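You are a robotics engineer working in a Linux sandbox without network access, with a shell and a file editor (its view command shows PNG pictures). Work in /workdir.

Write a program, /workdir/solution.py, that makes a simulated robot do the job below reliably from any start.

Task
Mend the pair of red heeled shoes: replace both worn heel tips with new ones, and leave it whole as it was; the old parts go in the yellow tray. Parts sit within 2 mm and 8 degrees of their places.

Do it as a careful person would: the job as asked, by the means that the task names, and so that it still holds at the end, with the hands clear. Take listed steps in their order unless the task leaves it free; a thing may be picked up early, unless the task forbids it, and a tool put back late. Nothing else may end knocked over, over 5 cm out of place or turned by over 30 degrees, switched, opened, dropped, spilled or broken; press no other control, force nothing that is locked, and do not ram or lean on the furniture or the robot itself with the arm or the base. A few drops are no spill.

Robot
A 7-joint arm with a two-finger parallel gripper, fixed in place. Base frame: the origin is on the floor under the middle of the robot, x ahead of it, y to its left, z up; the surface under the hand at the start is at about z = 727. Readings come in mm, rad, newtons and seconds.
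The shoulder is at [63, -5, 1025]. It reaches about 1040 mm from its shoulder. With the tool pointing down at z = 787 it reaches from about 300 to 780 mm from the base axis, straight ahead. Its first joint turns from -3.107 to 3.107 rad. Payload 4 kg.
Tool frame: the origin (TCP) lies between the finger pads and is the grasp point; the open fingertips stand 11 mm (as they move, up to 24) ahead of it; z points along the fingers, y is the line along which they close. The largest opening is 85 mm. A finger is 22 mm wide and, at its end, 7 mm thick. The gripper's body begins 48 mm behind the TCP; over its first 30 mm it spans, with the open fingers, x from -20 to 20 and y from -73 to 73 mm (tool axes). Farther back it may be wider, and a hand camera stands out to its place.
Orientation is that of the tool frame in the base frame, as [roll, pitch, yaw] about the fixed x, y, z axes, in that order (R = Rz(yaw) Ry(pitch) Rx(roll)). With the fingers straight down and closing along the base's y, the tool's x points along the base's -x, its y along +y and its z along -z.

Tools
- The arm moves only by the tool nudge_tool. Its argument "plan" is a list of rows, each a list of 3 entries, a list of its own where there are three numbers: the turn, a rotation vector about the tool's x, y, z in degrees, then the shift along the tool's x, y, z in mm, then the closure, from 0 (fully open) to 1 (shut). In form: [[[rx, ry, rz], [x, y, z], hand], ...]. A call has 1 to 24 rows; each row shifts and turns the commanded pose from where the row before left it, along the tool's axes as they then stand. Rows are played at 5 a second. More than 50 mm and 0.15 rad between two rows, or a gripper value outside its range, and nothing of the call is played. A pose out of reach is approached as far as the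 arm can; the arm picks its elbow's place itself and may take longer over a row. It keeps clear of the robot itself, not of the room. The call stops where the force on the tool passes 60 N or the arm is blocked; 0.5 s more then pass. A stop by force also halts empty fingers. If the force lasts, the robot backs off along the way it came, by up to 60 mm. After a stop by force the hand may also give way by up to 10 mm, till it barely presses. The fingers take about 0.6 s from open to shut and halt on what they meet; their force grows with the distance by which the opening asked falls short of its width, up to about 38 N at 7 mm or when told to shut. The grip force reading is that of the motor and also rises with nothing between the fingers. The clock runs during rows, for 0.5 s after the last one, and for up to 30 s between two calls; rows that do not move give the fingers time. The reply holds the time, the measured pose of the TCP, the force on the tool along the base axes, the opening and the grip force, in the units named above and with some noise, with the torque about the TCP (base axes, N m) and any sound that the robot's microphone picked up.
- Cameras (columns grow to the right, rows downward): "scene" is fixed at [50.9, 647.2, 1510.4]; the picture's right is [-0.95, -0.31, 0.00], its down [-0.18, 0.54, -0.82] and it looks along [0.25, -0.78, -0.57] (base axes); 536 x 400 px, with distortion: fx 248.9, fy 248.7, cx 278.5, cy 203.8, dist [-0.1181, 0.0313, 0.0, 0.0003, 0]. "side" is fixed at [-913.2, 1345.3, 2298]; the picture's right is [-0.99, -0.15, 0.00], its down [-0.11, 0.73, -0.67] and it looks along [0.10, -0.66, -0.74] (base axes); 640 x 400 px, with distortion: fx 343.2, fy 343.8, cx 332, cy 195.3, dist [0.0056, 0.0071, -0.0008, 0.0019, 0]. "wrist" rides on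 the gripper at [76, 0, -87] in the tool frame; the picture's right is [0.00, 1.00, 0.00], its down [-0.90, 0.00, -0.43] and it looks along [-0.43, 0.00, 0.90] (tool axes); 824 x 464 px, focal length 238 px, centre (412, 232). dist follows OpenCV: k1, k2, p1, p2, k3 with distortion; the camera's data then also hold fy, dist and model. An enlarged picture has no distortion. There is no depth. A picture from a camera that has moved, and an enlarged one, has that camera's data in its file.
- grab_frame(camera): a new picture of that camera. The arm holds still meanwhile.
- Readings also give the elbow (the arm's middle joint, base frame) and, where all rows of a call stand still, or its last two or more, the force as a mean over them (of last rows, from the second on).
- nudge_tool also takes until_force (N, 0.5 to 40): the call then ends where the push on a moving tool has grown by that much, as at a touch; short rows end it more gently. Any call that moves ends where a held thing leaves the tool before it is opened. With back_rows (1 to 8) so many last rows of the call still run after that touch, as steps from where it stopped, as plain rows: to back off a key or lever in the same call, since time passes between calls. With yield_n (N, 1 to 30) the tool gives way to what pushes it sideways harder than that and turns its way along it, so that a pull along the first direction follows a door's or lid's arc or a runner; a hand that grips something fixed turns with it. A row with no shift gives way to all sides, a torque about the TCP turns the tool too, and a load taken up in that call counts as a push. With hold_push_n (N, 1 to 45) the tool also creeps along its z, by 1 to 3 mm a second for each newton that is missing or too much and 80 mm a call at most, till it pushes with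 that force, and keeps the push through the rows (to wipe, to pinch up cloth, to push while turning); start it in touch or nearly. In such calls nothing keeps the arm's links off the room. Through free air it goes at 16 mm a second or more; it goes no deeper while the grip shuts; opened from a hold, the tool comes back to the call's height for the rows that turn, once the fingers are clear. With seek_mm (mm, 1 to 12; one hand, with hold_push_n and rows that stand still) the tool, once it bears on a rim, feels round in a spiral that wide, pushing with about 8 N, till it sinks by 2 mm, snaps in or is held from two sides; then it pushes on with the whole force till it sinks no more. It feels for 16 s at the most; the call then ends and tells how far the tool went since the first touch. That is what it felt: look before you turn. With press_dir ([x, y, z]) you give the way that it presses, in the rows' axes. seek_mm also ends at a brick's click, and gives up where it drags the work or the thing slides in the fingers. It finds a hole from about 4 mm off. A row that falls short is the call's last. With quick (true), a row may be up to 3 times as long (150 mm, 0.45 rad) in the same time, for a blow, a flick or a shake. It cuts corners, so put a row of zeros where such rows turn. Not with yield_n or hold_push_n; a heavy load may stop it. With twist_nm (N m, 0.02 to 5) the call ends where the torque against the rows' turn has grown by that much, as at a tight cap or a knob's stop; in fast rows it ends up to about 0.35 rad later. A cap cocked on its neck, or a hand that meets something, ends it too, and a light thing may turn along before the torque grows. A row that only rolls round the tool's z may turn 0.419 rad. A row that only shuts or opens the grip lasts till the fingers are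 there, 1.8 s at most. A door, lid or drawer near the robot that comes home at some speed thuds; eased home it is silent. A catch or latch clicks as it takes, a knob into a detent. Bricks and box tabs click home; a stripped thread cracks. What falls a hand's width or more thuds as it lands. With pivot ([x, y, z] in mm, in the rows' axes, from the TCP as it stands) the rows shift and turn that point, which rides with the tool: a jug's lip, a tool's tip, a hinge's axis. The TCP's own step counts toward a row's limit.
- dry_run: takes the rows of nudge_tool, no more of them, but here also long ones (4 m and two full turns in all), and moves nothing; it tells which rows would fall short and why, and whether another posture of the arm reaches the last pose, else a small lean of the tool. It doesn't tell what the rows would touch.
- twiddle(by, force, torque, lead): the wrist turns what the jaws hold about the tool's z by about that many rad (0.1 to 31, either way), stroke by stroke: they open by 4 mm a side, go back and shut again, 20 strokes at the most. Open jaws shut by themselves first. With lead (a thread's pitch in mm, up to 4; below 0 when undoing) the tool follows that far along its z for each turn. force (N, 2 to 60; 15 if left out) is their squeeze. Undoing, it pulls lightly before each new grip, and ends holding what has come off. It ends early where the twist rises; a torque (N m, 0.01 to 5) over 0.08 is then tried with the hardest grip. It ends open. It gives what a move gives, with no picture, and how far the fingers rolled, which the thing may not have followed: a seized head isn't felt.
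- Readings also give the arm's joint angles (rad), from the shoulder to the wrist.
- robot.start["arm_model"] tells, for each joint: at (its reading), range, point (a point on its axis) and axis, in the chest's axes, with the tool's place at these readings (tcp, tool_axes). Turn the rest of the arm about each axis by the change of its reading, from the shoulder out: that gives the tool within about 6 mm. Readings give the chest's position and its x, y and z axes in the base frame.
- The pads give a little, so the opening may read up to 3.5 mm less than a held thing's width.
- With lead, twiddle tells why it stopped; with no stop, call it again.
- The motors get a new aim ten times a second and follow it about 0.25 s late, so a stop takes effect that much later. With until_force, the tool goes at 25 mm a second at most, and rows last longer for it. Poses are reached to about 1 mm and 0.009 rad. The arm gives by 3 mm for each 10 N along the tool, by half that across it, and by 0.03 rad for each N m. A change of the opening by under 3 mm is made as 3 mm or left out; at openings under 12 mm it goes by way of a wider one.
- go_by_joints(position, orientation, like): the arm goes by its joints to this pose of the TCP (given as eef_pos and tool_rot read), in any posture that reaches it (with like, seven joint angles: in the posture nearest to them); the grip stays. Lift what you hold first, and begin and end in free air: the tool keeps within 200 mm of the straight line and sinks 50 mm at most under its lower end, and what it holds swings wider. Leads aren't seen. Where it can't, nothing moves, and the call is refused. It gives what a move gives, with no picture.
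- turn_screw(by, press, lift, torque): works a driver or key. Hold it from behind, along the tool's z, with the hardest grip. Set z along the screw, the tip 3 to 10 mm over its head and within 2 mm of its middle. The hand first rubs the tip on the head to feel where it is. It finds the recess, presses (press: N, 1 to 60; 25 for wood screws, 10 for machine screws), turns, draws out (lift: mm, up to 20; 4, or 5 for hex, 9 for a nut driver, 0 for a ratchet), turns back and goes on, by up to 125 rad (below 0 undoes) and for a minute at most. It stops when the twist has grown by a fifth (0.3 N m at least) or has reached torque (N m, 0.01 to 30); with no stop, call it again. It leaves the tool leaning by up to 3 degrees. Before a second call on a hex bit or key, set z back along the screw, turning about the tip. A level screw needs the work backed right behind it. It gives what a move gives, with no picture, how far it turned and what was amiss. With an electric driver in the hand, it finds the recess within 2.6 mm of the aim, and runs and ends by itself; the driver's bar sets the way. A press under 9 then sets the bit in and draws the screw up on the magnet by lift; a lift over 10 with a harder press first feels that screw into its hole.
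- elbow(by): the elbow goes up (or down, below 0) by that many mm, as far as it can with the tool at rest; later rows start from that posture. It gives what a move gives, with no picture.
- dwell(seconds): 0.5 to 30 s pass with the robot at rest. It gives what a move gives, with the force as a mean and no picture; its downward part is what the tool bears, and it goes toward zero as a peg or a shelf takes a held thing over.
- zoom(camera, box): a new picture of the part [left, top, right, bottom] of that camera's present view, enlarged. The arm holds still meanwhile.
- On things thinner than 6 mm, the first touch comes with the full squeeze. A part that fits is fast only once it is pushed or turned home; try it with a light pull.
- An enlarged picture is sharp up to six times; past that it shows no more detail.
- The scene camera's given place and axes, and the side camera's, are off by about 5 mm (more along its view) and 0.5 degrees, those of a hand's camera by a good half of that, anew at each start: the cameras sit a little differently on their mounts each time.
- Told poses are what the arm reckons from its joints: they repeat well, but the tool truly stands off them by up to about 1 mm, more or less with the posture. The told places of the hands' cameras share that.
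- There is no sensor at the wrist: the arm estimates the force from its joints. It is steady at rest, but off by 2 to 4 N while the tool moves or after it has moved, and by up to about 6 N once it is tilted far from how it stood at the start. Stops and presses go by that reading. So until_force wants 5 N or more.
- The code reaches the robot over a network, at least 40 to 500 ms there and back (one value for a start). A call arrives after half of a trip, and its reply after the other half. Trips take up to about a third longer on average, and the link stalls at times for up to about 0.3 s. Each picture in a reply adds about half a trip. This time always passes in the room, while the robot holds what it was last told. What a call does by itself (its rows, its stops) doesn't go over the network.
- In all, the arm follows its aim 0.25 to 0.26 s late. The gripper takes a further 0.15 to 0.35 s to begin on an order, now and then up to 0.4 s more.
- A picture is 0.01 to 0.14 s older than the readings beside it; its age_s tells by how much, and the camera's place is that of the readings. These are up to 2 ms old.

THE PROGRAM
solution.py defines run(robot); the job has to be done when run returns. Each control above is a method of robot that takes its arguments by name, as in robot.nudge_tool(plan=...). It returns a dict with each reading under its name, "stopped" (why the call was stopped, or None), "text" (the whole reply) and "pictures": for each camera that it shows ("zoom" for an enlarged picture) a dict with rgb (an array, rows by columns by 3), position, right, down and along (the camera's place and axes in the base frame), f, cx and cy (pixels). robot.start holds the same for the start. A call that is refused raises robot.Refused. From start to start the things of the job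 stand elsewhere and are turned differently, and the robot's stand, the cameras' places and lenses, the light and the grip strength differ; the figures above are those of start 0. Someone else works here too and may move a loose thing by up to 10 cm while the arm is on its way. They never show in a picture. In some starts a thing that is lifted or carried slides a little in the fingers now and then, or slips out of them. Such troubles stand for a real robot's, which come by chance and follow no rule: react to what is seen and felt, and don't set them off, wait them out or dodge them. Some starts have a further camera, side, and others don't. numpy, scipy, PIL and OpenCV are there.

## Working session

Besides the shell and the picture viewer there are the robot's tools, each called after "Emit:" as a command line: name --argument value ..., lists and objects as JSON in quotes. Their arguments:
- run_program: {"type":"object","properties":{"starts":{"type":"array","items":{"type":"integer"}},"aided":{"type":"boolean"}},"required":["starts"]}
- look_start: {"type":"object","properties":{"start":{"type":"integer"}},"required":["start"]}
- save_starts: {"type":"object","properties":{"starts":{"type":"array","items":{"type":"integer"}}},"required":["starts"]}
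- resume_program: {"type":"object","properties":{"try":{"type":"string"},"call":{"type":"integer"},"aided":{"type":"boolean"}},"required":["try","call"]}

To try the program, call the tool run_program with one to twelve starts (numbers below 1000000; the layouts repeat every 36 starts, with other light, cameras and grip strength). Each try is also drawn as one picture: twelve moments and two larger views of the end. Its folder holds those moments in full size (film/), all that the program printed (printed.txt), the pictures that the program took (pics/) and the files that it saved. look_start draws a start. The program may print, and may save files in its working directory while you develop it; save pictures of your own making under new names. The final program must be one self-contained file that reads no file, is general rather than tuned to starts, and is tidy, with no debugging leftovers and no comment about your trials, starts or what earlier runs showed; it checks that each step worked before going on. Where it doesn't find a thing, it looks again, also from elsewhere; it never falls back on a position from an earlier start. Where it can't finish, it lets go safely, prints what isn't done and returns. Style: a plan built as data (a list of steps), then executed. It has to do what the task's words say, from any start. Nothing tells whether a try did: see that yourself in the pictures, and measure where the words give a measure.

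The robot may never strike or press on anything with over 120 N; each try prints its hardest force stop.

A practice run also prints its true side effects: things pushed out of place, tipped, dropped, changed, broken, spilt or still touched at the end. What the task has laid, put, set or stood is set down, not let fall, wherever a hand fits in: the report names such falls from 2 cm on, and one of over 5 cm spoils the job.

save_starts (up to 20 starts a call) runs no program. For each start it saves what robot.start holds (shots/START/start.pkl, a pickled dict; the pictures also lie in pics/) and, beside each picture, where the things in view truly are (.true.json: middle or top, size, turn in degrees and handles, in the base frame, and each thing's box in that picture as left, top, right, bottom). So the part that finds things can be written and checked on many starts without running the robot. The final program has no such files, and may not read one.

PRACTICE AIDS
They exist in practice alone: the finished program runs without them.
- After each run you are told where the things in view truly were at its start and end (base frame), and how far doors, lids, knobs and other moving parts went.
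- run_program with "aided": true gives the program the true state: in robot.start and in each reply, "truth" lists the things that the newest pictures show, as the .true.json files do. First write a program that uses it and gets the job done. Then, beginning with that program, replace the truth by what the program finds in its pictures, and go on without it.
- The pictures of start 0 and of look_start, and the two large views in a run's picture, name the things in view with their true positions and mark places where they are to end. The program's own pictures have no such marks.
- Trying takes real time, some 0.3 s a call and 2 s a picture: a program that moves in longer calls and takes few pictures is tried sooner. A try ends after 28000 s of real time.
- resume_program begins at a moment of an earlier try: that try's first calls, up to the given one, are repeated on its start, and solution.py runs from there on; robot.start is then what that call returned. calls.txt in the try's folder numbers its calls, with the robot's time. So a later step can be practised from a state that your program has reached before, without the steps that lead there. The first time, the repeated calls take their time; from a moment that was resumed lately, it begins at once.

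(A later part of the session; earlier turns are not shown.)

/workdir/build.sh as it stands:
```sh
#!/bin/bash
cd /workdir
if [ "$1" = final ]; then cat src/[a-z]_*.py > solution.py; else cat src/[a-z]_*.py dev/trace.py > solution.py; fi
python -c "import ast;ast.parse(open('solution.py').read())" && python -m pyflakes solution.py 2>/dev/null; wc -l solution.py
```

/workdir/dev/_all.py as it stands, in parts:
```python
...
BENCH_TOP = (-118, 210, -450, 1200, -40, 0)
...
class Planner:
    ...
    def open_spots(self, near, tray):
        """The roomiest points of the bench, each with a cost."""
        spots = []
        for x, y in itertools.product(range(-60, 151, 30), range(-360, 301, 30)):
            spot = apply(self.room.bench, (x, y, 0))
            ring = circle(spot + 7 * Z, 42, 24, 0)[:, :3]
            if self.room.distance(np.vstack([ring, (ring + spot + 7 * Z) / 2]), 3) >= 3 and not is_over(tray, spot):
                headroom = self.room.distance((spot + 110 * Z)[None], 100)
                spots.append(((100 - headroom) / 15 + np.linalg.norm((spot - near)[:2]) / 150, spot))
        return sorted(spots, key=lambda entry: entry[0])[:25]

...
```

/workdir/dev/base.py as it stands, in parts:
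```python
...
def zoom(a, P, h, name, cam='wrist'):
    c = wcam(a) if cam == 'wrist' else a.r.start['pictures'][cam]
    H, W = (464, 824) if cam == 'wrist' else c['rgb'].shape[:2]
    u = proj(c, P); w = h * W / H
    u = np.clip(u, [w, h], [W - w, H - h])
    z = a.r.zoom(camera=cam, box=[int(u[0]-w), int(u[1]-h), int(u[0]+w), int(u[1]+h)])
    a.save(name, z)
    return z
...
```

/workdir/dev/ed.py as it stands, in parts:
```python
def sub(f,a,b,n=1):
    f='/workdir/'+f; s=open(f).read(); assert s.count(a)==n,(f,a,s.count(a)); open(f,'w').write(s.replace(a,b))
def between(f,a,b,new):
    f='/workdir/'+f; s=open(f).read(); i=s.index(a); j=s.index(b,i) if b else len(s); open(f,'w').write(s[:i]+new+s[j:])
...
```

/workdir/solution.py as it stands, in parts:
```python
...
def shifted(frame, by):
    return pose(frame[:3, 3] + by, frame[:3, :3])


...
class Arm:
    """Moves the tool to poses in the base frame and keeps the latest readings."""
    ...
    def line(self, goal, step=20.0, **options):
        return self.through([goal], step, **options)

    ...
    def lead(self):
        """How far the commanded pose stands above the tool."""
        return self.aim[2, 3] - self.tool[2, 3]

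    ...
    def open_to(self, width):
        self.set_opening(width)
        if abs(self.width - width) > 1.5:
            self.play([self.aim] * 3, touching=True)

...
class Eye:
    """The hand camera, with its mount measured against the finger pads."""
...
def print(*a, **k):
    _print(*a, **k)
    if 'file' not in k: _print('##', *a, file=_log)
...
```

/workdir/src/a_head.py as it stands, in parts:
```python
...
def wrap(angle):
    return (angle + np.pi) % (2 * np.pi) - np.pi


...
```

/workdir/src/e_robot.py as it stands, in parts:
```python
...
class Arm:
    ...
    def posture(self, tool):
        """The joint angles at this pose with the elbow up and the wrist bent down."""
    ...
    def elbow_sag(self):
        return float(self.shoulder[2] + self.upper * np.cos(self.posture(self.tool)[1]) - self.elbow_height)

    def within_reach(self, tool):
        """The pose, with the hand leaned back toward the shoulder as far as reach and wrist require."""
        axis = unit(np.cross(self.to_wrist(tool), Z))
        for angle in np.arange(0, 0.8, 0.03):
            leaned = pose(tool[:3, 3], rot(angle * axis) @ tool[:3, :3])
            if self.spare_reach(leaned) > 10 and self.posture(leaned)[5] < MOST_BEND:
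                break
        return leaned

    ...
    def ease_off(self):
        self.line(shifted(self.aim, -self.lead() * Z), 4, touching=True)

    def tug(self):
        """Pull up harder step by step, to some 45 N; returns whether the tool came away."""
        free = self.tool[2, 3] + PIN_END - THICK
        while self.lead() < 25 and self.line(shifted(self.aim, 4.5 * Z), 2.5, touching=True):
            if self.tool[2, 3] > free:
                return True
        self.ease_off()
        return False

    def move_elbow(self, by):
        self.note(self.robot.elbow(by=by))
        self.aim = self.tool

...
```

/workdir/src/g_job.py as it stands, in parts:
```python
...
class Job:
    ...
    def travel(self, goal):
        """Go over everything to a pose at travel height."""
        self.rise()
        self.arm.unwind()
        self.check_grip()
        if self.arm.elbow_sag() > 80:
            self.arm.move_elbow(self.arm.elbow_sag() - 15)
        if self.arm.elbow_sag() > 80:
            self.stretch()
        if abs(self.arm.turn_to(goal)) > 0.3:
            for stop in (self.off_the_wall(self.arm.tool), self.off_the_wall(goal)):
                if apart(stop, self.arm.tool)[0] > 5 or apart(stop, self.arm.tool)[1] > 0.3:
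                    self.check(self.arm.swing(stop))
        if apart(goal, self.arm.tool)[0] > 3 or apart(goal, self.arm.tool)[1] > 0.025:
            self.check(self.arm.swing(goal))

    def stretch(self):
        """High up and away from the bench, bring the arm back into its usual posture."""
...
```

```bash
cd /workdir && cat dev/exp3.py | head -60; cat > dev/exp6.py <<'EOF'

def run(robot):
    arm = Arm(robot); arm.closure = 1.0
    eye = Eye(robot, arm) if 'wrist' in robot.start['pictures'] else None
    z0 = arm.tool[2, 3]
    for k in range(2):
        ok = arm.line(shifted(arm.aim, 24 * Z), 4, touching=True)
        print(ok, arm.stopped, arm.force, arm.tool[2, 3] - z0, arm.lead(), arm.sounds, arm.width)
        if arm.tool[2, 3] - z0 > 12: break
    robot.zoom(camera='wrist', box=[300, 200, 524, 400])
EOF
cat src/[a-f]_*.py dev/exp6.py > solution.py
```

```text
_rng = np.random.default_rng()
def _drop(job):
    job.take_new_tip(job.seats[LEFT])
    while True:
        p = np.array([_rng.uniform(-60, 150), _rng.uniform(-330, 290), 0])
        axes = job.arm.tool[:3, :3]
        t = pose(apply(job.bench, p + (0, 0, _rng.uniform(70, 110))), rot(np.append(_rng.uniform(-.5, .5, 2), 0)) @ hand_axes(heading(job.bench) + _rng.uniform(-1.5, 1.5)))
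        P = job.planner()
        if P.strain(t) < 3 and job.room().clearance(P.way_up(t), 60) > 2: break
    job.approach(t); job.arm.line(t); _say('DROP', _f(t))
    job.held, job.lost_at = None, job.arm.tool[:3, 3]; job.arm.open_to(56)
def _last(job): job.take_new_tip(job.seats[LEFT])
PLAN = [PLAN[0], ('tray', lambda job: job.locate_tray() and None, ())] + [(f'drop {k}', _drop, ()) for k in range(4)] + [('last', _last, ()), PLAN[-1]]
```

Emit:
resume_program --try "036_start61" --call 22

```text
start 61: the program ran to its end; ended at 33 s after 3 calls; force stops 0; side effects: ht worn1 is still touched; picture: runs/037_start61/film.png
truly, at the start (base frame, mm): black heel tip middle [512.0, -113.0, 750.0], turned -159.0 degrees; black heel tip middle [532.0, 48.0, 749.0], turned -33.0 degrees; worn heel tip middle [577.0, -106.0, 880.0], turned -5.0 degrees; worn heel tip middle [586.0, -2.0, 880.0], turned -5.0 degrees; scrap top [587.0, -255.0, 744.0], turned -95.0 degrees; yellow tray middle [587.0, -255.0, 754.0], turned -95.0 degrees
truly, at the end (base frame, mm): black heel tip middle [512.0, -113.0, 750.0], turned -159.0 degrees; black heel tip middle [532.0, 48.0, 749.0], turned -33.0 degrees; worn heel tip middle [577.0, -106.0, 880.0], turned -5.0 degrees; worn heel tip middle [583.0, -2.0, 889.0], turned -4.0 degrees; scrap top [587.0, -255.0, 744.0], turned -95.0 degrees; yellow tray middle [587.0, -255.0, 754.0], turned -95.0 degrees; blue centre cleat middle [553.0, 267.0, 758.0], turned -95.0 degrees; short orange stud middle [557.0, 312.0, 760.0], turned -95.0 degrees; short orange stud middle [561.0, 358.0, 760.0], turned -95.0 degrees; short orange stud middle [565.0, 404.0, 760.0], turned -95.0 degrees
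True None [  8.5  -2.7 -31.4] 3.2000000000000455 20.799999999999955 [] 34.0
True None [ 11.1  -0.6 -36.9] 12.100000000000023 35.89999999999998 [] 34.0
```

```bash
cd /workdir && cat > dev/exp6.py <<'EOF'

def run(robot):
    arm = Arm(robot); arm.closure = 1.0
    z0 = arm.tool[2, 3]; print(arm.tool[:3, 3])
    for k in range(6):
        ok = arm.line(shifted(arm.aim, (26 - arm.lead()) * Z), 5, touching=True)
        print(ok, arm.stopped, arm.force, arm.tool[:3, 3], arm.lead(), arm.sounds, arm.width)
        if arm.tool[2, 3] - z0 > 18: break
    arm.line(shifted(arm.aim, 10 * Z)); print(arm.tool[:3, 3])
    robot.zoom(camera='wrist', box=[300, 240, 524, 400])
EOF
cat src/[a-f]_*.py dev/exp6.py > solution.py; grep -n "find_held\|held" runs/036_start61/log.txt | head
```

```text
13: 22   28.6       held [-2.6 -0.1 15.6] [ 0.1  5.  -0.1] w 34.0
27: 34   41.1           find_held moved (10.13, 0.47) agree 0.67
28: 34   41.1       measure_held -> True
29: 34   41.1         held [-4.6 -0.1 25.5] [ -0.6 -22.    0.5] w 32.4
40: 46   58.5       held [-1.8 -0.1 15.7] [-0.   4.7 -0.2] w 34.0
50: 54   67.5           find_held moved (0.88, 0.07) agree 0.88
51: 54   67.5       measure_held -> True
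52: 54   67.5         held [-1.8 -0.1 14.8] [-0.4  0.5  0.1] w 34.0
75: 74  119.5       held [-5.1 -4.4 13.5] [  34.4  -36.9 -125.9] w 39.6
76: 76  121.3         find_held moved (1.76, 0.03) agree 0.85
```

Emit:
resume_program --try "036_start61" --call 22

```text
start 61: the program ran to its end; ended at 35 s after 6 calls; force stops 0; side effects: ht worn1 is still touched; picture: runs/038_start61/film.png
truly, at the start (base frame, mm): black heel tip middle [512.0, -113.0, 750.0], turned -159.0 degrees; black heel tip middle [532.0, 48.0, 749.0], turned -33.0 degrees; worn heel tip middle [577.0, -106.0, 880.0], turned -5.0 degrees; worn heel tip middle [586.0, -2.0, 880.0], turned -5.0 degrees; scrap top [587.0, -255.0, 744.0], turned -95.0 degrees; yellow tray middle [587.0, -255.0, 754.0], turned -95.0 degrees
truly, at the end (base frame, mm): black heel tip middle [512.0, -113.0, 750.0], turned -159.0 degrees; black heel tip middle [532.0, 48.0, 749.0], turned -33.0 degrees; worn heel tip middle [577.0, -106.0, 880.0], turned -5.0 degrees; worn heel tip middle [589.0, -2.0, 918.0], turned -5.0 degrees; scrap top [587.0, -255.0, 744.0], turned -95.0 degrees; yellow tray middle [587.0, -255.0, 754.0], turned -95.0 degrees; blue centre cleat middle [553.0, 267.0, 758.0], turned -95.0 degrees; short orange stud middle [557.0, 312.0, 760.0], turned -95.0 degrees; short orange stud middle [561.0, 358.0, 760.0], turned -95.0 degrees; short orange stud middle [565.0, 404.0, 760.0], turned -95.0 degrees
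[587.4  -2.1 906. ]
True None [ 10.   -3.5 -34.8] [586.3  -1.9 909.5] 22.5 [] 34.0
True None [  8.8  -2.8 -35.6] [585.9  -1.7 911.3] 24.200000000000045 [] 34.0
True None [  5.7  -3.2 -34.7] [584.8  -1.8 914.5] 22.799999999999955 [] 34.0
True None [-2.4 -0.1  8.7] [ 5.915e+02 -5.000e-01  9.467e+02] -6.2000000000000455 ['heard: pop'] 34.0
[587.5  -1.3 949.1]
```

```bash
cd /workdir/dev && cat ed.py && python - <<'EOF'
from ed import *
between(E, '    def tug(self):', '    def move_elbow', '''    def tug(self):
        """Pull up with some 45 N at most, briskly, as rubber creeps out of a grip; returns whether the tool came away."""
        for lead in (16, 27, 27, 27, 27):
            if not self.line(shifted(self.aim, (lead - self.lead()) * Z), 5, touching=True):
                break
            if self.lead() < 3:
                return True
        self.ease_off()
        return False

''')
sub(E, '    def within_reach(self, tool):', '''    def faces_away(self):
        """Whether the first joint has swung round, so that the arm works over backward."""
        return abs(wrap(self.joints[0] - self.posture(self.tool)[0])) > 2.0

    def within_reach(self, tool):''')
sub(G, '''        if self.arm.elbow_sag() > 80:
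            self.stretch()''', '''        if self.arm.elbow_sag() > 80 or self.arm.faces_away() and not self.held:
            self.stretch()''')
sub(F, '''                spots.append(((100 - headroom) / 15 + np.linalg.norm((spot - near)[:2]) / 150, spot))''',
'''                near_edge = x - BENCH_TOP[0] < 75
                spots.append(((100 - headroom) / 15 + near_edge + np.linalg.norm((spot - near)[:2]) / 150, spot))''')
EOF
cd .. && grep -n "def tug" -A14 src/e_robot.py && ./build.sh
```

```text
def sub(f,a,b,n=1):
    f='/workdir/'+f; s=open(f).read(); assert s.count(a)==n,(f,a,s.count(a)); open(f,'w').write(s.replace(a,b))
def between(f,a,b,new):
    f='/workdir/'+f; s=open(f).read(); i=s.index(a); j=s.index(b,i) if b else len(s); open(f,'w').write(s[:i]+new+s[j:])
A,B,C,D,E,F,G=['src/'+n+'.py' for n in 'a_head b_vision c_find d_space e_robot f_plan g_job'.split()]
175:    def tug(self):
176-        """Pull up with some 45 N at most, briskly, as rubber creeps out of a grip; returns whether the tool came away."""
177-        for lead in (16, 27, 27, 27, 27):
178-            if not self.line(shifted(self.aim, (lead - self.lead()) * Z), 5, touching=True):
179-                break
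180-            if self.lead() < 3:
181-                return True
182-        self.ease_off()
183-        return False
184-
185-    def move_elbow(self, by):
186-        self.note(self.robot.elbow(by=by))
187-        self.aim = self.tool
188-
189-    def press(self, most):
1830 solution.py
```

Emit:
run_program --starts '[67]'

```text
start 67: the program ran to its end; ended at 211 s after 132 calls; force stops 0; side effects: none; picture: runs/039_start67/film.png
truly, at the start (base frame, mm): black heel tip middle [266.0, 463.0, 747.0], turned 178.0 degrees; black heel tip middle [314.0, 600.0, 748.0], turned -85.0 degrees; worn heel tip middle [403.0, 345.0, 877.0], turned 47.0 degrees; worn heel tip middle [328.0, 416.0, 877.0], turned 47.0 degrees; scrap top [526.0, 259.0, 741.0], turned -43.0 degrees; yellow tray middle [526.0, 259.0, 751.0], turned -43.0 degrees
truly, at the end (base frame, mm): black heel tip middle [328.0, 416.0, 877.0], turned 47.0 degrees; black heel tip middle [404.0, 345.0, 877.0], turned 47.0 degrees; worn heel tip middle [544.0, 278.0, 752.0], turned 47.0 degrees; worn heel tip middle [503.0, 234.0, 752.0], turned 47.0 degrees; scrap top [526.0, 259.0, 741.0], turned -43.0 degrees; yellow tray middle [526.0, 259.0, 751.0], turned -43.0 degrees; blue centre cleat middle [97.0, 557.0, 756.0], turned -43.0 degrees; short orange stud middle [63.0, 589.0, 757.0], turned -43.0 degrees
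Both heels have new tips, and the worn ones are in the yellow tray.
```

Emit:
run_program --starts '[72,73,74,75,76,77,78,79,80,81,82,83]'

```text
start 72: the program ran to its end; ended at 205 s after 110 calls; force stops 0; side effects: none; picture: runs/040_start72/film.png
truly, at the start (base frame, mm): black heel tip middle [481.0, 397.0, 737.0], turned -137.0 degrees; black heel tip middle [561.0, 347.0, 736.0], turned -11.0 degrees; worn heel tip middle [490.0, 86.0, 867.0], turned 3.0 degrees; worn heel tip middle [485.0, 190.0, 867.0], turned 3.0 degrees; scrap top [520.0, -60.0, 731.0], turned -87.0 degrees; yellow tray middle [520.0, -60.0, 741.0], turned -87.0 degrees
truly, at the end (base frame, mm): black heel tip middle [490.0, 86.0, 867.0], turned 3.0 degrees; black heel tip middle [485.0, 190.0, 867.0], turned 3.0 degrees; worn heel tip middle [548.0, -60.0, 741.0], turned 3.0 degrees; worn heel tip middle [490.0, -62.0, 741.0], turned 2.0 degrees; scrap top [520.0, -60.0, 731.0], turned -87.0 degrees; yellow tray middle [520.0, -60.0, 741.0], turned -87.0 degrees; blue centre cleat middle [416.0, 452.0, 745.0], turned -87.0 degrees; short orange stud middle [414.0, 498.0, 747.0], turned -87.0 degrees
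Both heels have new tips, and the worn ones are in the yellow tray.

start 73: the program ran to its end; ended at 274 s after 184 calls; force stops 0; side effects: ht tip1 on the floor; picture: runs/040_start73/film.png
truly, at the start (base frame, mm): black heel tip middle [630.0, 77.0, 733.0], turned 178.0 degrees; black heel tip middle [541.0, 39.0, 733.0], turned 76.0 degrees; worn heel tip middle [599.0, -112.0, 863.0], turned -2.0 degrees; worn heel tip middle [602.0, -8.0, 863.0], turned -2.0 degrees; scrap top [616.0, -261.0, 727.0], turned -92.0 degrees
truly, at the end (base frame, mm): black heel tip middle [603.0, -8.0, 863.0], turned -2.0 degrees; black heel tip middle [142.0, -121.0, 11.0], turned 139.0 degrees; worn heel tip middle [646.0, -262.0, 738.0], turned -2.0 degrees; worn heel tip middle [585.0, -260.0, 738.0], turned -2.0 degrees; scrap top [616.0, -261.0, 727.0], turned -92.0 degrees; yellow tray middle [616.0, -261.0, 737.0], turned -92.0 degrees; blue centre cleat middle [556.0, 258.0, 742.0], turned -92.0 degrees; short orange stud middle [558.0, 304.0, 743.0], turned -92.0 degrees
Trying again: a new tip slipped out of the fingers.
Not done: fit a new tip on the right heel (no loose new tip is in sight).

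start 74: the program ran to its end; ended at 191 s after 114 calls; force stops 0; side effects: none; picture: runs/040_start74/film.png
truly, at the start (base frame, mm): black heel tip middle [480.0, 88.0, 737.0], turned 178.0 degrees; black heel tip middle [573.0, 280.0, 737.0], turned 69.0 degrees; worn heel tip middle [633.0, 56.0, 867.0], turned 49.0 degrees; worn heel tip middle [555.0, 125.0, 867.0], turned 49.0 degrees; scrap top [759.0, -25.0, 731.0], turned -41.0 degrees
truly, at the end (base frame, mm): black heel tip middle [555.0, 126.0, 866.0], turned 49.0 degrees; black heel tip middle [633.0, 57.0, 867.0], turned 49.0 degrees; worn heel tip middle [784.0, -7.0, 741.0], turned 138.0 degrees; worn heel tip middle [736.0, -51.0, 741.0], turned 49.0 degrees; scrap top [759.0, -25.0, 731.0], turned -41.0 degrees; yellow tray middle [759.0, -25.0, 741.0], turned -41.0 degrees; blue centre cleat middle [320.0, 259.0, 745.0], turned -41.0 degrees; short orange stud middle [285.0, 289.0, 747.0], turned -41.0 degrees
Both heels have new tips, and the worn ones are in the yellow tray.

start 75: the program ran to its end; ended at 155 s after 111 calls; force stops 0; side effects: none; picture: runs/040_start75/film.png
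truly, at the start (base frame, mm): black heel tip middle [564.0, 191.0, 749.0], turned -35.0 degrees; black heel tip middle [488.0, -30.0, 749.0], turned 34.0 degrees; worn heel tip middle [551.0, -122.0, 878.0], turned -6.0 degrees; worn heel tip middle [561.0, -19.0, 878.0], turned -6.0 degrees; scrap top [559.0, -272.0, 743.0], turned -96.0 degrees; yellow tray middle [559.0, -272.0, 753.0], turned -96.0 degrees
truly, at the end (base frame, mm): black heel tip middle [552.0, -122.0, 878.0], turned -6.0 degrees; black heel tip middle [562.0, -19.0, 878.0], turned -6.0 degrees; worn heel tip middle [589.0, -274.0, 753.0], turned -6.0 degrees; worn heel tip middle [529.0, -268.0, 753.0], turned -6.0 degrees; scrap top [559.0, -272.0, 743.0], turned -96.0 degrees; yellow tray middle [559.0, -272.0, 753.0], turned -96.0 degrees; blue centre cleat middle [531.0, 251.0, 757.0], turned -96.0 degrees; short orange stud middle [536.0, 296.0, 759.0], turned -96.0 degrees
Both heels have new tips, and the worn ones are in the yellow tray.

start 76: the program ran to its end; ended at 155 s after 112 calls; force stops 0; side effects: none; picture: runs/040_start76/film.png
truly, at the start (base frame, mm): black heel tip middle [521.0, 230.0, 747.0], turned -102.0 degrees; black heel tip middle [683.0, 213.0, 747.0], turned 51.0 degrees; worn heel tip middle [538.0, -80.0, 877.0], turned -3.0 degrees; worn heel tip middle [544.0, 24.0, 877.0], turned -3.0 degrees; scrap top [553.0, -229.0, 741.0], turned -93.0 degrees; blue centre cleat middle [503.0, 291.0, 756.0], turned -93.0 degrees; short orange stud middle [505.0, 337.0, 757.0], turned -93.0 degrees; short orange stud middle [508.0, 383.0, 757.0], turned -93.0 degrees; short orange stud middle [510.0, 429.0, 757.0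], turned -93.0 degrees
truly, at the end (base frame, mm): black heel tip middle [539.0, -80.0, 877.0], turned -3.0 degrees; black heel tip middle [544.0, 24.0, 877.0], turned -3.0 degrees; worn heel tip middle [581.0, -231.0, 751.0], turned -3.0 degrees; worn heel tip middle [524.0, -227.0, 751.0], turned -3.0 degrees; scrap top [553.0, -229.0, 741.0], turned -93.0 degrees; yellow tray middle [553.0, -229.0, 751.0], turned -93.0 degrees; blue centre cleat middle [503.0, 291.0, 756.0], turned -93.0 degrees; short orange stud middle [505.0, 337.0, 757.0], turned -93.0 degrees
Both heels have new tips, and the worn ones are in the yellow tray.

start 77: the program ran to its end; ended at 157 s after 109 calls; force stops 0; side effects: none; picture: runs/040_start77/film.png
truly, at the start (base frame, mm): black heel tip middle [495.0, -114.0, 733.0], turned 5.0 degrees; black heel tip middle [462.0, -173.0, 733.0], turned 109.0 degrees; worn heel tip middle [423.0, -298.0, 862.0], turned -47.0 degrees; worn heel tip middle [498.0, -227.0, 862.0], turned -47.0 degrees; scrap top [330.0, -416.0, 726.0], turned -137.0 degrees; blue centre cleat middle [653.0, -5.0, 741.0], turned -137.0 degrees; short orange stud middle [686.0, 27.0, 742.0], turned -137.0 degrees; short orange stud middle [719.0, 59.0, 742.0], turned -137.0 degrees; short orange stud middle [753.0, 90.0, 742.0], turned -137.0 degrees
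truly, at the end (base frame, mm): black heel tip middle [423.0, -299.0, 862.0], turned -47.0 degrees; black heel tip middle [498.0, -227.0, 863.0], turned -47.0 degrees; worn heel tip middle [347.0, -434.0, 737.0], turned -47.0 degrees; worn heel tip middle [306.0, -391.0, 737.0], turned -47.0 degrees; scrap top [330.0, -416.0, 726.0], turned -137.0 degrees; yellow tray middle [330.0, -416.0, 736.0], turned -137.0 degrees; blue centre cleat middle [653.0, -5.0, 741.0], turned -137.0 degrees; short orange stud middle [686.0, 27.0, 742.0], turned -137.0 degrees
Both heels have new tips, and the worn ones are in the yellow tray.

start 78: the program ran to its end; ended at 188 s after 113 calls; force stops 0; side effects: none; picture: runs/040_start78/film.png
truly, at the start (base frame, mm): black heel tip middle [569.0, -138.0, 735.0], turned -128.0 degrees; black heel tip middle [627.0, 99.0, 735.0], turned -24.0 degrees; worn heel tip middle [668.0, -126.0, 865.0], turned 39.0 degrees; worn heel tip middle [602.0, -45.0, 865.0], turned 39.0 degrees; scrap top [778.0, -227.0, 729.0], turned -51.0 degrees; blue centre cleat middle [392.0, 126.0, 744.0], turned -51.0 degrees; short orange stud middle [363.0, 161.0, 745.0], turned -51.0 degrees; short orange stud middle [334.0, 197.0, 745.0], turned -51.0 degrees; short orange stud middle [305.0, 233.0, 745.0], turned -51.0 degrees; short orange stud middle [276.0, 269.0, 745.0], turned -51.0 degrees
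truly, at the end (base frame, mm): black heel tip middle [603.0, -45.0, 865.0], turned 39.0 degrees; black heel tip middle [668.0, -126.0, 865.0], turned 39.0 degrees; worn heel tip middle [797.0, -208.0, 738.0], turned 38.0 degrees; worn heel tip middle [749.0, -247.0, 738.0], turned -50.0 degrees; scrap top [778.0, -227.0, 729.0], turned -51.0 degrees; yellow tray middle [778.0, -227.0, 739.0], turned -51.0 degrees; blue centre cleat middle [392.0, 126.0, 744.0], turned -51.0 degrees; short orange stud middle [363.0, 161.0, 745.0], turned -51.0 degrees
Both heels have new tips, and the worn ones are in the yellow tray.

start 79: the program ran to its end; ended at 244 s after 142 calls; force stops 0; side effects: none; picture: runs/040_start79/film.png
truly, at the start (base frame, mm): black heel tip middle [558.0, 312.0, 750.0], turned -23.0 degrees; black heel tip middle [635.0, 374.0, 750.0], turned -176.0 degrees; worn heel tip middle [573.0, 30.0, 879.0], turned 5.0 degrees; worn heel tip middle [564.0, 133.0, 879.0], turned 5.0 degrees; scrap top [608.0, -116.0, 743.0], turned -85.0 degrees; blue centre cleat middle [485.0, 392.0, 758.0], turned -85.0 degrees; short orange stud middle [481.0, 438.0, 759.0], turned -85.0 degrees; short orange stud middle [476.0, 484.0, 759.0], turned -85.0 degrees; short orange stud middle [472.0, 530.0, 759.0], turned -85.0 degrees; short orange stud middle [468.0, 576.0, 759.0], turned -85.0 degrees
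truly, at the end (base frame, mm): black heel tip middle [573.0, 30.0, 879.0], turned 5.0 degrees; black heel tip middle [564.0, 133.0, 879.0], turned 5.0 degrees; worn heel tip middle [636.0, -114.0, 754.0], turned 5.0 degrees; worn heel tip middle [576.0, -120.0, 754.0], turned 5.0 degrees; scrap top [608.0, -116.0, 743.0], turned -85.0 degrees; yellow tray middle [608.0, -116.0, 753.0], turned -85.0 degrees; blue centre cleat middle [485.0, 392.0, 758.0], turned -85.0 degrees; short orange stud middle [481.0, 438.0, 759.0], turned -85.0 degrees
Trying again: the tip is no longer where it lay.
Both heels have new tips, and the worn ones are in the yellow tray.

start 80: the program ran to its end; ended at 263 s after 137 calls; force stops 0; side effects: none; picture: runs/040_start80/film.png
truly, at the start (base frame, mm): black heel tip middle [392.0, 434.0, 732.0], turned -72.0 degrees; black heel tip middle [275.0, 533.0, 732.0], turned -100.0 degrees; worn heel tip middle [488.0, 288.0, 862.0], turned 45.0 degrees; worn heel tip middle [415.0, 362.0, 862.0], turned 45.0 degrees; scrap top [607.0, 198.0, 726.0], turned -45.0 degrees; yellow tray middle [607.0, 198.0, 736.0], turned -45.0 degrees
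truly, at the end (base frame, mm): black heel tip middle [415.0, 362.0, 862.0], turned 45.0 degrees; black heel tip middle [488.0, 288.0, 862.0], turned 45.0 degrees; worn heel tip middle [626.0, 216.0, 736.0], turned 44.0 degrees; worn heel tip middle [582.0, 173.0, 736.0], turned 44.0 degrees; scrap top [607.0, 198.0, 726.0], turned -45.0 degrees; yellow tray middle [607.0, 198.0, 736.0], turned -45.0 degrees; blue centre cleat middle [189.0, 512.0, 740.0], turned -45.0 degrees; short orange stud middle [157.0, 544.0, 742.0], turned -45.0 degrees
Both heels have new tips, and the worn ones are in the yellow tray.

start 81: the program ran to its end; ended at 262 s after 172 calls; force stops 0; side effects: ht tip0 on the floor; picture: runs/040_start81/film.png
truly, at the start (base frame, mm): black heel tip middle [206.0, 376.0, 733.0], turned -26.0 degrees; black heel tip middle [159.0, 600.0, 733.0], turned 111.0 degrees; worn heel tip middle [357.0, 352.0, 862.0], turned 51.0 degrees; worn heel tip middle [277.0, 418.0, 862.0], turned 51.0 degrees; scrap top [485.0, 276.0, 726.0], turned -39.0 degrees; blue centre cleat middle [37.0, 544.0, 741.0], turned -39.0 degrees; short orange stud middle [1.0, 573.0, 742.0], turned -39.0 degrees
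truly, at the end (base frame, mm): black heel tip middle [641.0, 166.0, 2.0], turned -58.0 degrees; black heel tip middle [277.0, 419.0, 862.0], turned 51.0 degrees; worn heel tip middle [501.0, 295.0, 737.0], turned 50.0 degrees; worn heel tip middle [464.0, 250.0, 737.0], turned 50.0 degrees; scrap top [485.0, 276.0, 726.0], turned -39.0 degrees; yellow tray middle [485.0, 276.0, 736.0], turned -39.0 degrees; blue centre cleat middle [37.0, 544.0, 741.0], turned -39.0 degrees; short orange stud middle [1.0, 573.0, 742.0], turned -39.0 degrees
Trying again: a new tip slipped out of the fingers.
Not done: fit a new tip on the right heel (no loose new tip is in sight).

start 82: the program ran to its end; ended at 270 s after 194 calls; force stops 0; side effects: none; picture: runs/040_start82/film.png
truly, at the start (base frame, mm): black heel tip middle [495.0, 87.0, 737.0], turned -102.0 degrees; black heel tip middle [589.0, 222.0, 739.0], turned 80.0 degrees; worn heel tip middle [555.0, 51.0, 868.0], turned -1.0 degrees; worn heel tip middle [557.0, 155.0, 868.0], turned -1.0 degrees; scrap top [574.0, -98.0, 732.0], turned -91.0 degrees; yellow tray middle [574.0, -98.0, 742.0], turned -91.0 degrees
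truly, at the end (base frame, mm): black heel tip middle [175.0, 46.0, 55.0], turned -99.0 degrees; black heel tip middle [557.0, 155.0, 868.0], turned -1.0 degrees; worn heel tip middle [602.0, -98.0, 742.0], turned -1.0 degrees; worn heel tip middle [542.0, -97.0, 742.0], turned -1.0 degrees; scrap top [574.0, -98.0, 732.0], turned -91.0 degrees; yellow tray middle [574.0, -98.0, 742.0], turned -91.0 degrees; blue centre cleat middle [506.0, 421.0, 747.0], turned -91.0 degrees; short orange stud middle [507.0, 467.0, 748.0], turned -91.0 degrees
Trying again: a new tip slipped out of the fingers.
Not done: fit a new tip on the right heel (no loose new tip is in sight).

start 83: the program ran to its end; ended at 329 s after 165 calls; force stops 0; side effects: none; picture: runs/040_start83/film.png
truly, at the start (base frame, mm): black heel tip middle [576.0, 321.0, 745.0], turned -58.0 degrees; black heel tip middle [600.0, 109.0, 746.0], turned -155.0 degrees; worn heel tip middle [662.0, 93.0, 875.0], turned 6.0 degrees; worn heel tip middle [652.0, 196.0, 875.0], turned 6.0 degrees; scrap top [699.0, -52.0, 740.0], turned -84.0 degrees; yellow tray middle [699.0, -52.0, 750.0], turned -84.0 degrees
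truly, at the end (base frame, mm): black heel tip middle [652.0, 196.0, 875.0], turned 6.0 degrees; black heel tip middle [663.0, 93.0, 875.0], turned 6.0 degrees; worn heel tip middle [727.0, -50.0, 750.0], turned 6.0 degrees; worn heel tip middle [668.0, -56.0, 750.0], turned 6.0 degrees; scrap top [699.0, -52.0, 740.0], turned -84.0 degrees; yellow tray middle [699.0, -52.0, 750.0], turned -84.0 degrees; blue centre cleat middle [570.0, 454.0, 754.0], turned -84.0 degrees; short orange stud middle [566.0, 500.0, 756.0], turned -84.0 degrees
Trying again: the pins missed the holes.
Trying again: the new tip does not sit on the heel.
Both heels have new tips, and the worn ones are in the yellow tray.
```

```bash
cd /workdir && for s in 73 81 82; do echo "== $s"; grep -n "slipped" -B16 runs/040_start$s/log.txt | cut -c1-230 | sed 's/  */ /g'; done
```

```text
== 73
61- 63 80.7 find_tip <[-69.3 97.2 16.9] [-36. 1. 78.]> agree 0.95 tone 4.06
62- 63 80.7 examine new [-62. 92. 14.] -> Tip(new,<[-69.3 97.2 16.9] [-36. 1. 78.]>)
63- 63 80.7 look_closely -> Tip(new,<[ 24.6 131.5 17.1] [-36. 1. 179.]>)
64- 63 80.7 search -> Tip(new,<[ 24.6 131.5 17.1] [-36. 1. 179.]>)
65- 63 80.7 pick_up Tip(new,<[-69.3 97.2 16.9] [-36. 1. 78.]>) <[ 0. 52. 149.8] [0. 0. 0.]>
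66- 63 80.7 grasp_for 2.75 46.00 <[-71.5 97.8 34. ] [-179. 16. 169.]> [ 0. -8. 15.2] lean 20 yaw 90 0.0s
67- 63 80.7 approach <[-71.5 97.8 34. ] [-179. 16. 169.]>
68- 67 92.2 find_tip <[-69.4 97.8 16.9] [-33. 4. 76.]> agree 0.91 tone 4.08
69- 67 92.2 examine new [-66.7 96.6 13.3] 0.50 (<[-69.3 97.2 16.9] [-36. 1. 78.]>) -> Tip(new,<[-69.9 97.9 17.6] [-33. 4. 76.]>)
70- 67 92.2 close_on new <[-69.9 97.9 17.6] [-33. 4. 76.]> <[-71.1 99.4 34.7] [-176. 13. 167.]> 34.00
71- 70 97.1 held [ 2.5 0.3 16.7] [-15.7 15.8 -88.8] w 32.3
72- 72 99.0 find_held moved (1.30, 0.04) agree 0.91
73- 72 99.0 measure_held -> True
74- 72 99.0 held [ 1.9 -0.1 17.8] [-18. 16.4 -89.7] w 32.3
75- 72 99.0 insert 1
76- 74 103.6 ! stopped in row 5: the held thing left the tool; the commanded pose is now the measured one ['heard: thud'] F [-0.2 1.9 0.4] w 0.0 <[-51.6 78.4 214.8] [175. 6. 146.]> aim z 0.22 
77:## Trying again: a new tip slipped out of the fingers.
== 81
58- 60 84.4 find_tip <[-78.4 79. 19.3] [ 0. 0. -76.]> agree 0.96 tone 4.60
59- 60 84.4 examine new [-78.2 79.1 16.6] 0.69 (<[-78.1 79. 21.1] [ -0. 1. -77.]>) -> Tip(new,<[-78.4 79. 19.5] [ 0. 0. -76.]>)
60- 61 84.4 look_closely -> Tip(new,<[-78.4 79. 19.5] [ 0. 0. -76.]>)
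61- 61 84.4 search -> Tip(new,<[-78.4 79. 19.5] [ 0. 0. -76.]>)
62- 61 84.4 pick_up Tip(new,<[-78.4 79. 19.5] [ 0. 0. -76.]>) <[ 0. 52. 149.8] [0. 0. 0.]>
63- 61 84.4 grasp_for 3.47 46.00 <[-82.4 78.1 35. ] [ 180. 10. -166.]> [-0. -4.1 15.5] lean 10 yaw -90 0.1s
64- 61 84.4 approach <[-82.4 78.1 35. ] [ 180. 10. -166.]>
65- 65 94.8 find_tip <[-78.1 78.5 20.4] [ 0. 0. -77.]> agree 0.92 tone 4.60
66- 65 94.8 examine new [-78.4 79. 15. ] 0.50 (<[-78.4 79. 19.5] [ 0. 0. -76.]>) -> Tip(new,<[-78.1 78.5 20.4] [ 0. 0. -77.]>)
67- 65 94.8 close_on new <[-78.1 78.5 20.4] [ 0. 0. -77.]> <[-82. 77.5 35.9] [ 180. 10. -167.]> 34.00
68- 68 100.7 held [-1. -0.3 16.1] [-7.8 -7.6 90. ] w 32.5
69- 70 102.8 find_held moved (0.50, 0.01) agree 0.84
70- 70 102.8 measure_held -> True
71- 70 102.8 held [-1.1 -0.1 16.5] [-8. -7.4 90.1] w 32.5
72- 70 102.8 insert 1
73- 72 109.6 ! stopped in row 14: the held thing left the tool; the commanded pose is now the measured on ['heard: thud, thud'] F [ 0.2 0.2 -0.3] w 0.3 <[-53. 80.8 214.3] [173. -4. 96.]> aim z 0.48 
74:## Trying again: a new tip slipped out of the fingers.
== 82
80- 78 120.3 search new
81- 83 125.1 find_tip <[-66.6 -16.5 16.7] [ 35. 1. -100.]> agree 0.92 tone 4.03
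82- 83 125.1 examine new [-58. -20. 14.] -> Tip(new,<[-66.6 -16.5 16.8] [ 35. 1. -100.]>)
83- 83 125.1 look_closely Tip(new,<[-66.6 -16.5 16.8] [ 35. 1. -100.]>) 0.69
84- 85 127.1 find_tip <[-66.7 -16.7 15.9] [ 35. 1. -100.]> agree 0.92 tone 4.02
85- 85 127.1 examine new [-64. -16.9 13.2] 0.69 (<[-66.6 -16.5 16.8] [ 35. 1. -100.]>) -> Tip(new,<[-66.7 -16.7 16.8] [ 35. 1. -100.]>)
86- 86 127.1 look_closely -> Tip(new,<[-66.7 -16.7 16.8] [ 35. 1. -100.]>)
87- 86 127.1 search -> Tip(new,<[-66.7 -16.7 16.8] [ 35. 1. -100.]>)
88- 86 127.1 pick_up Tip(new,<[-66.7 -16.7 16.8] [ 35. 1. -100.]>) <[ 0. -52. 149.8] [0. 0. 0.]>
89- 86 127.1 grasp_for 3.10 46.00 <[-68.8 -16.5 33.9] [179. 15. 170.]> [ 0. 8. 15.2] lean 20 yaw -90 0.0s
90- 86 127.1 approach <[-68.8 -16.5 33.9] [179. 15. 170.]>
91- 90 137.2 find_tip <[-65. -15.3 17.3] [ 34. 5. -98.]> agree 0.91 tone 3.83
92- 90 137.2 examine new [-64.2 -17.1 13.1] 0.50 (<[-66.7 -16.7 16.8] [ 35. 1. -100.]>) -> Tip(new,<[-65.5 -15.2 17.9] [ 34. 5. -98.]>)
93- 90 137.2 close_on new <[-65.5 -15.2 17.9] [ 34. 5. -98.]> <[-67.7 -16.3 34.9] [175. 14. 171.]> 34.00
94- 93 142.3 held [ 3.2 -0.1 17.5] [16. 15.5 89. ] w 32.8
95- 94 144.4 ! stopped in row 6: the held thing left the tool; the commanded pose is now the measured one [] F [-1.7 0.5 0. ] w 0.0 <[-66.6 -19.6 72.3] [175. 14. 171.]> aim z -37.48 
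96:## Trying again: a new tip slipped out of the fingers.
```

```bash
cd /workdir && grep -l "slipped" runs/*/log.txt | while read f; do echo "== $f"; grep -B3 "slipped" $f | grep "!" | cut -c1-260 | sed 's/  */ /g'; done
```

```text
== runs/018_start35/log.txt
 30 48.8 ! stopped in row 7: the held thing left the tool; the commanded pose is now the measured one ['heard: thud'] F [-0.6 -0.7 -1.3] w 0.0 <[ 49.5 -199.2 99.5] [179. -8. 0.]> aim z -19.80 
== runs/020_start35/log.txt
== runs/023_start9/log.txt
226 388.7 ! stopped in row 7: the held thing left the tool; the commanded pose is now the measured one ['heard: thud'] F [ 0. 0.9 -2.5] w 0.0 <[ -38.1 -333.4 215.4] [ 165. -31. -144.]> aim z -0.49 
== runs/026_start16/log.txt
295 558.7 ! stopped in row 10: the held thing left the tool; the commanded pose is now the measured on ['heard: thud'] F [0.8 0.9 0.2] w 0.0 <[ -6.5 242.5 187.3] [180. 37. 156.]> aim z -122.74 
== runs/027_start46/log.txt
104 184.7 ! stopped in row 5: the held thing left the tool; the commanded pose is now the measured one ['heard: thud, thud'] F [-1. 0.4 -1.6] w 0.0 <[-61.3 -20.8 215.1] [173. 12. 140.]> aim z 0.17 
== runs/035_start50/log.txt
 75 93.8 ! stopped in row 6: the held thing left the tool; the commanded pose is now the measured one [] F [-1.7 -0.8 -1.6] w 0.0 <[ -0.3 242.4 139.1] [-180. 0. -78.]> aim z -67.02 
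== runs/036_start67/log.txt
1077 1205.2 ! stopped in row 4: the held thing left the tool; the commanded pose is now the measured one [] F [ 1.3 1.7 -1.1] w 0.0 <[-56. 305.6 124.1] [179. 13. 90.]> aim z -83.90 
1179 1321.8 ! stopped in row 7: the held thing left the tool; the commanded pose is now the measured one [] F [ 0.5 0.8 -0.7] w 0.0 <[-35.1 196.6 68.2] [168. 17. 85.]> aim z 0.94 
== runs/040_start73/log.txt
 74 103.6 ! stopped in row 5: the held thing left the tool; the commanded pose is now the measured one ['heard: thud'] F [-0.2 1.9 0.4] w 0.0 <[-51.6 78.4 214.8] [175. 6. 146.]> aim z 0.22 
== runs/040_start81/log.txt
 72 109.6 ! stopped in row 14: the held thing left the tool; the commanded pose is now the measured on ['heard: thud, thud'] F [ 0.2 0.2 -0.3] w 0.3 <[-53. 80.8 214.3] [173. -4. 96.]> aim z 0.48 
== runs/040_start82/log.txt
 94 144.4 ! stopped in row 6: the held thing left the tool; the commanded pose is now the measured one [] F [-1.7 0.5 0. ] w 0.0 <[-66.6 -19.6 72.3] [175. 14. 171.]> aim z -37.48 
```

```bash
cd /workdir && for r in 023_start9 026_start16 035_start50 018_start35; do echo "== $r"; grep -B8 -A14 "slipped" runs/$r/log.txt | grep "held \[\|! stop\|examine.*Tip" | head -5 | cut -c1-250 | sed 's/  */ /g; s/the held thing left.*measured on//'; done
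```

```text
== 023_start9
221 367.9 held [ 7.2 1.7 23.8] [ 17.6 88.9 -17.7] w 33.2
223 369.8 held [ 7.7 1.9 22.9] [ 17.7 89.4 -17.4] w 33.2
226 388.7 ! stopped in row 7: e ['heard: thud'] F [ 0. 0.9 -2.5] w 0.0 <[ -38.1 -333.4 215.4] [ 165. -31. -144.]> aim z -0.49 
232 399.3 examine new [-28. 238. 14.] -> Tip(new,<[-24.7 234.9 15. ] [-21. 89. -71.]>)
234 401.5 examine new [-27.6 238.4 15. ] 0.80 (<[-24.7 234.9 15. ] [-21. 89. -71.]>) -> Tip(new,<[-24.8 234.3 14.4] [ 30. 89. -21.]>)
== 026_start16
292 550.9 held [12.2 -0. 26.3] [ -0.3 142.6 0.1] w 32.4
294 552.9 held [11.4 -0. 27.8] [ -0.3 143.5 0.1] w 32.4
295 558.7 ! stopped in row 10:  ['heard: thud'] F [0.8 0.9 0.2] w 0.0 <[ -6.5 242.5 187.3] [180. 37. 156.]> aim z -122.74 
300 568.1 examine new [ 54. 216. 14.] -> Tip(new,<[ 56.7 218.1 -2.5] [-180. -0. -27.]>)
302 571.2 examine new [ 56.7 218.1 2. ] 0.80 (<[ 56.7 218.1 -2.5] [-180. -0. -27.]>) -> Tip(new,<[ 56.5 218.4 -1.4] [180. 0. -27.]>)
== 035_start50
 69 85.4 examine new [ -1.7 245.3 15.8] 0.50 (<[ -1.7 245.3 20.3] [ 0. 0. -79.]>) -> Tip(new,<[ -1.1 245.5 20.3] [ 0. 0. -78.]>)
 72 90.2 held [-3. 0.2 15.7] [-0.1 0. 0. ] w 32.3
 74 92.0 held [-3. -0.1 15.6] [0. 0.1 0.1] w 32.3
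 75 93.8 ! stopped in row 6: e [] F [-1.7 -0.8 -1.6] w 0.0 <[ -0.3 242.4 139.1] [-180. 0. -78.]> aim z -67.02 
 79 98.6 examine new [ 12. 204. 14.] -> Tip(new,<[ 8.1 199.6 11.1] [-180. 43. 93.]>)
== 018_start35
 28 42.8 held [ 0. -0.1 16.9] [ 0.1 29.7 -0. ] w 34.1
 30 48.8 ! stopped in row 7: e ['heard: thud'] F [-0.6 -0.7 -1.3] w 0.0 <[ 49.5 -199.2 99.5] [179. -8. 0.]> aim z -19.80 
 34 52.7 examine worn [ 52. -172. 14.] -> Tip(worn,<[ 55.4 -177.6 18.9] [34. 0. 96.]>)
 39 65.3 held [ 0.2 0.2 17.4] [-0.1 25.1 -0. ] w 34.1
```

View /workdir/runs/040_start82/film.png

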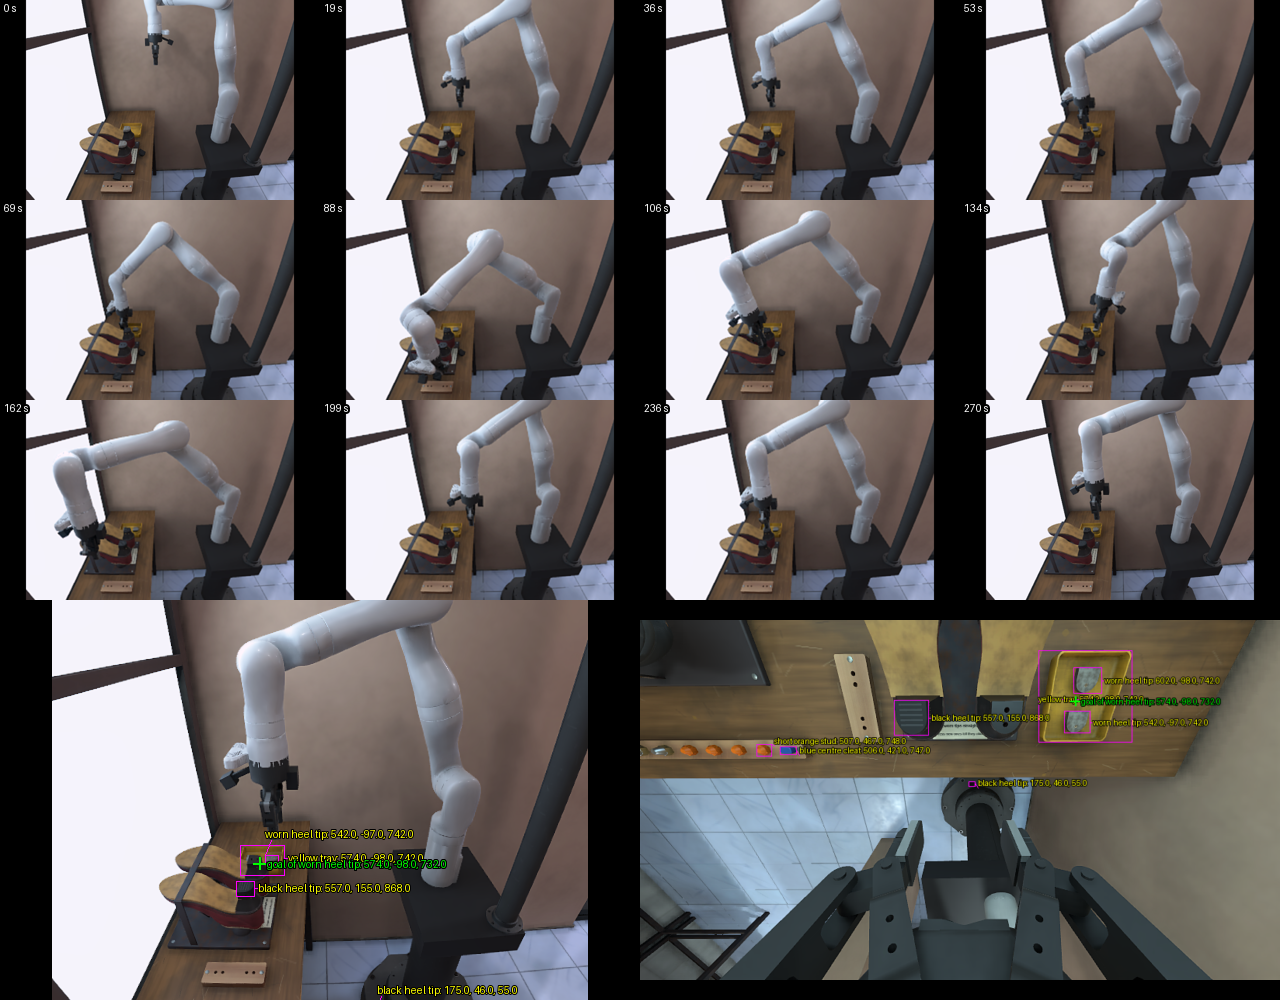

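```bash
cd /workdir && sed -n 88,96p runs/040_start82/calls.txt; cat > dev/exp7.py <<'EOF'

OPEN = @OPEN@
def run(robot):
    arm = Arm(robot)
    arm.open_to(OPEN); print(arm.tool[:3, 3], arm.width)
    for k in range(3):
        ok = arm.line(shifted(arm.aim, (36 if k == 0 else 70) * Z), 6 if k == 0 else 20)
        print(ok, arm.stopped, arm.tool[:3, 3], arm.sounds, arm.width)
        if not ok: break
    robot.grab_frame(camera='wrist')
    robot.dwell(seconds=1)
EOF
(cat src/[a-f]_*.py; sed s/@OPEN@/0/ dev/exp7.py) > solution.py
```

```text
88 134.7 s nudge_tool
89 137.2 s nudge_tool
90 137.3 s zoom
91 138.9 s nudge_tool
92 140.6 s nudge_tool
93 142.3 s nudge_tool
94 144.4 s nudge_tool
95 147.3 s nudge_tool
96 152.8 s nudge_tool
```

Emit:
resume_program --try "040_start82" --call 92

```text
start 82: the program ran to its end; ended at 147 s after 4 calls; force stops 0; side effects: none; picture: runs/041_start82/film.png
truly, at the start (base frame, mm): black heel tip middle [495.0, 87.0, 737.0], turned -102.0 degrees; black heel tip middle [589.0, 222.0, 739.0], turned 80.0 degrees; worn heel tip middle [555.0, 51.0, 868.0], turned -1.0 degrees; worn heel tip middle [557.0, 155.0, 868.0], turned -1.0 degrees; scrap top [574.0, -98.0, 732.0], turned -91.0 degrees; yellow tray middle [574.0, -98.0, 742.0], turned -91.0 degrees
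truly, at the end (base frame, mm): black heel tip middle [447.0, 124.0, 738.0], turned 159.0 degrees; black heel tip middle [557.0, 155.0, 868.0], turned -1.0 degrees; worn heel tip middle [602.0, -98.0, 742.0], turned -1.0 degrees; worn heel tip middle [542.0, -97.0, 742.0], turned -1.0 degrees; scrap top [574.0, -98.0, 732.0], turned -91.0 degrees; yellow tray middle [574.0, -98.0, 742.0], turned -91.0 degrees
[488.4  86.5 763.3] 32.8
False stopped in row 7: the held thing left the tool; the commanded pose is now the measured one [487.9  86.2 799.6] [] 0.0
```

```bash
cd /workdir && (cat src/[a-f]_*.py; sed s/@OPEN@/31.5/ dev/exp7.py) > solution.py
```

```text
(no output)
```

Emit:
resume_program --try "040_start82" --call 92

```text
start 82: the program ran to its end; ended at 149 s after 6 calls; force stops 0; side effects: ht tip0 is still touched; picture: runs/042_start82/film.png
truly, at the start (base frame, mm): black heel tip middle [495.0, 87.0, 737.0], turned -102.0 degrees; black heel tip middle [589.0, 222.0, 739.0], turned 80.0 degrees; worn heel tip middle [555.0, 51.0, 868.0], turned -1.0 degrees; worn heel tip middle [557.0, 155.0, 868.0], turned -1.0 degrees; scrap top [574.0, -98.0, 732.0], turned -91.0 degrees; yellow tray middle [574.0, -98.0, 742.0], turned -91.0 degrees
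truly, at the end (base frame, mm): black heel tip middle [495.0, 87.0, 914.0], turned -102.0 degrees; black heel tip middle [557.0, 155.0, 868.0], turned -1.0 degrees; worn heel tip middle [602.0, -98.0, 742.0], turned -1.0 degrees; worn heel tip middle [542.0, -97.0, 742.0], turned -1.0 degrees; scrap top [574.0, -98.0, 732.0], turned -91.0 degrees; yellow tray middle [574.0, -98.0, 742.0], turned -91.0 degrees; blue centre cleat middle [506.0, 421.0, 747.0], turned -91.0 degrees; short orange stud middle [507.0, 467.0, 748.0], turned -91.0 degrees
[487.9  86.6 763. ] 34.1
True None [487.8  87.2 799.6] [] 34.1
True None [487.6  86.1 869.1] [] 34.1
True None [487.6  86.2 939.4] [] 34.1
```

```bash
cd /workdir && (cat src/[a-f]_*.py; sed s/@OPEN@/26/ dev/exp7.py) > solution.py
```

```text
(no output)
```

Emit:
resume_program --try "040_start82" --call 92

```text
start 82: the program ran to its end; ended at 149 s after 6 calls; force stops 0; side effects: ht tip0 is still touched; picture: runs/043_start82/film.png
truly, at the start (base frame, mm): black heel tip middle [495.0, 87.0, 737.0], turned -102.0 degrees; black heel tip middle [589.0, 222.0, 739.0], turned 80.0 degrees; worn heel tip middle [555.0, 51.0, 868.0], turned -1.0 degrees; worn heel tip middle [557.0, 155.0, 868.0], turned -1.0 degrees; scrap top [574.0, -98.0, 732.0], turned -91.0 degrees; yellow tray middle [574.0, -98.0, 742.0], turned -91.0 degrees
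truly, at the end (base frame, mm): black heel tip middle [495.0, 87.0, 914.0], turned -101.0 degrees; black heel tip middle [557.0, 155.0, 868.0], turned -1.0 degrees; worn heel tip middle [602.0, -98.0, 742.0], turned -1.0 degrees; worn heel tip middle [542.0, -97.0, 742.0], turned -1.0 degrees; scrap top [574.0, -98.0, 732.0], turned -91.0 degrees; yellow tray middle [574.0, -98.0, 742.0], turned -91.0 degrees; blue centre cleat middle [506.0, 421.0, 747.0], turned -91.0 degrees; short orange stud middle [507.0, 467.0, 748.0], turned -91.0 degrees
[487.9  86.7 763.2] 33.3
True None [487.7  86.9 798.6] [] 33.3
True None [487.4  86.4 869.6] [] 33.3
True None [487.6  86.9 939.9] [] 33.3
```

```bash
cd /workdir && (cat src/[a-f]_*.py; sed s/@OPEN@/29.5/ dev/exp7.py) > solution.py
```

```text
(no output)
```

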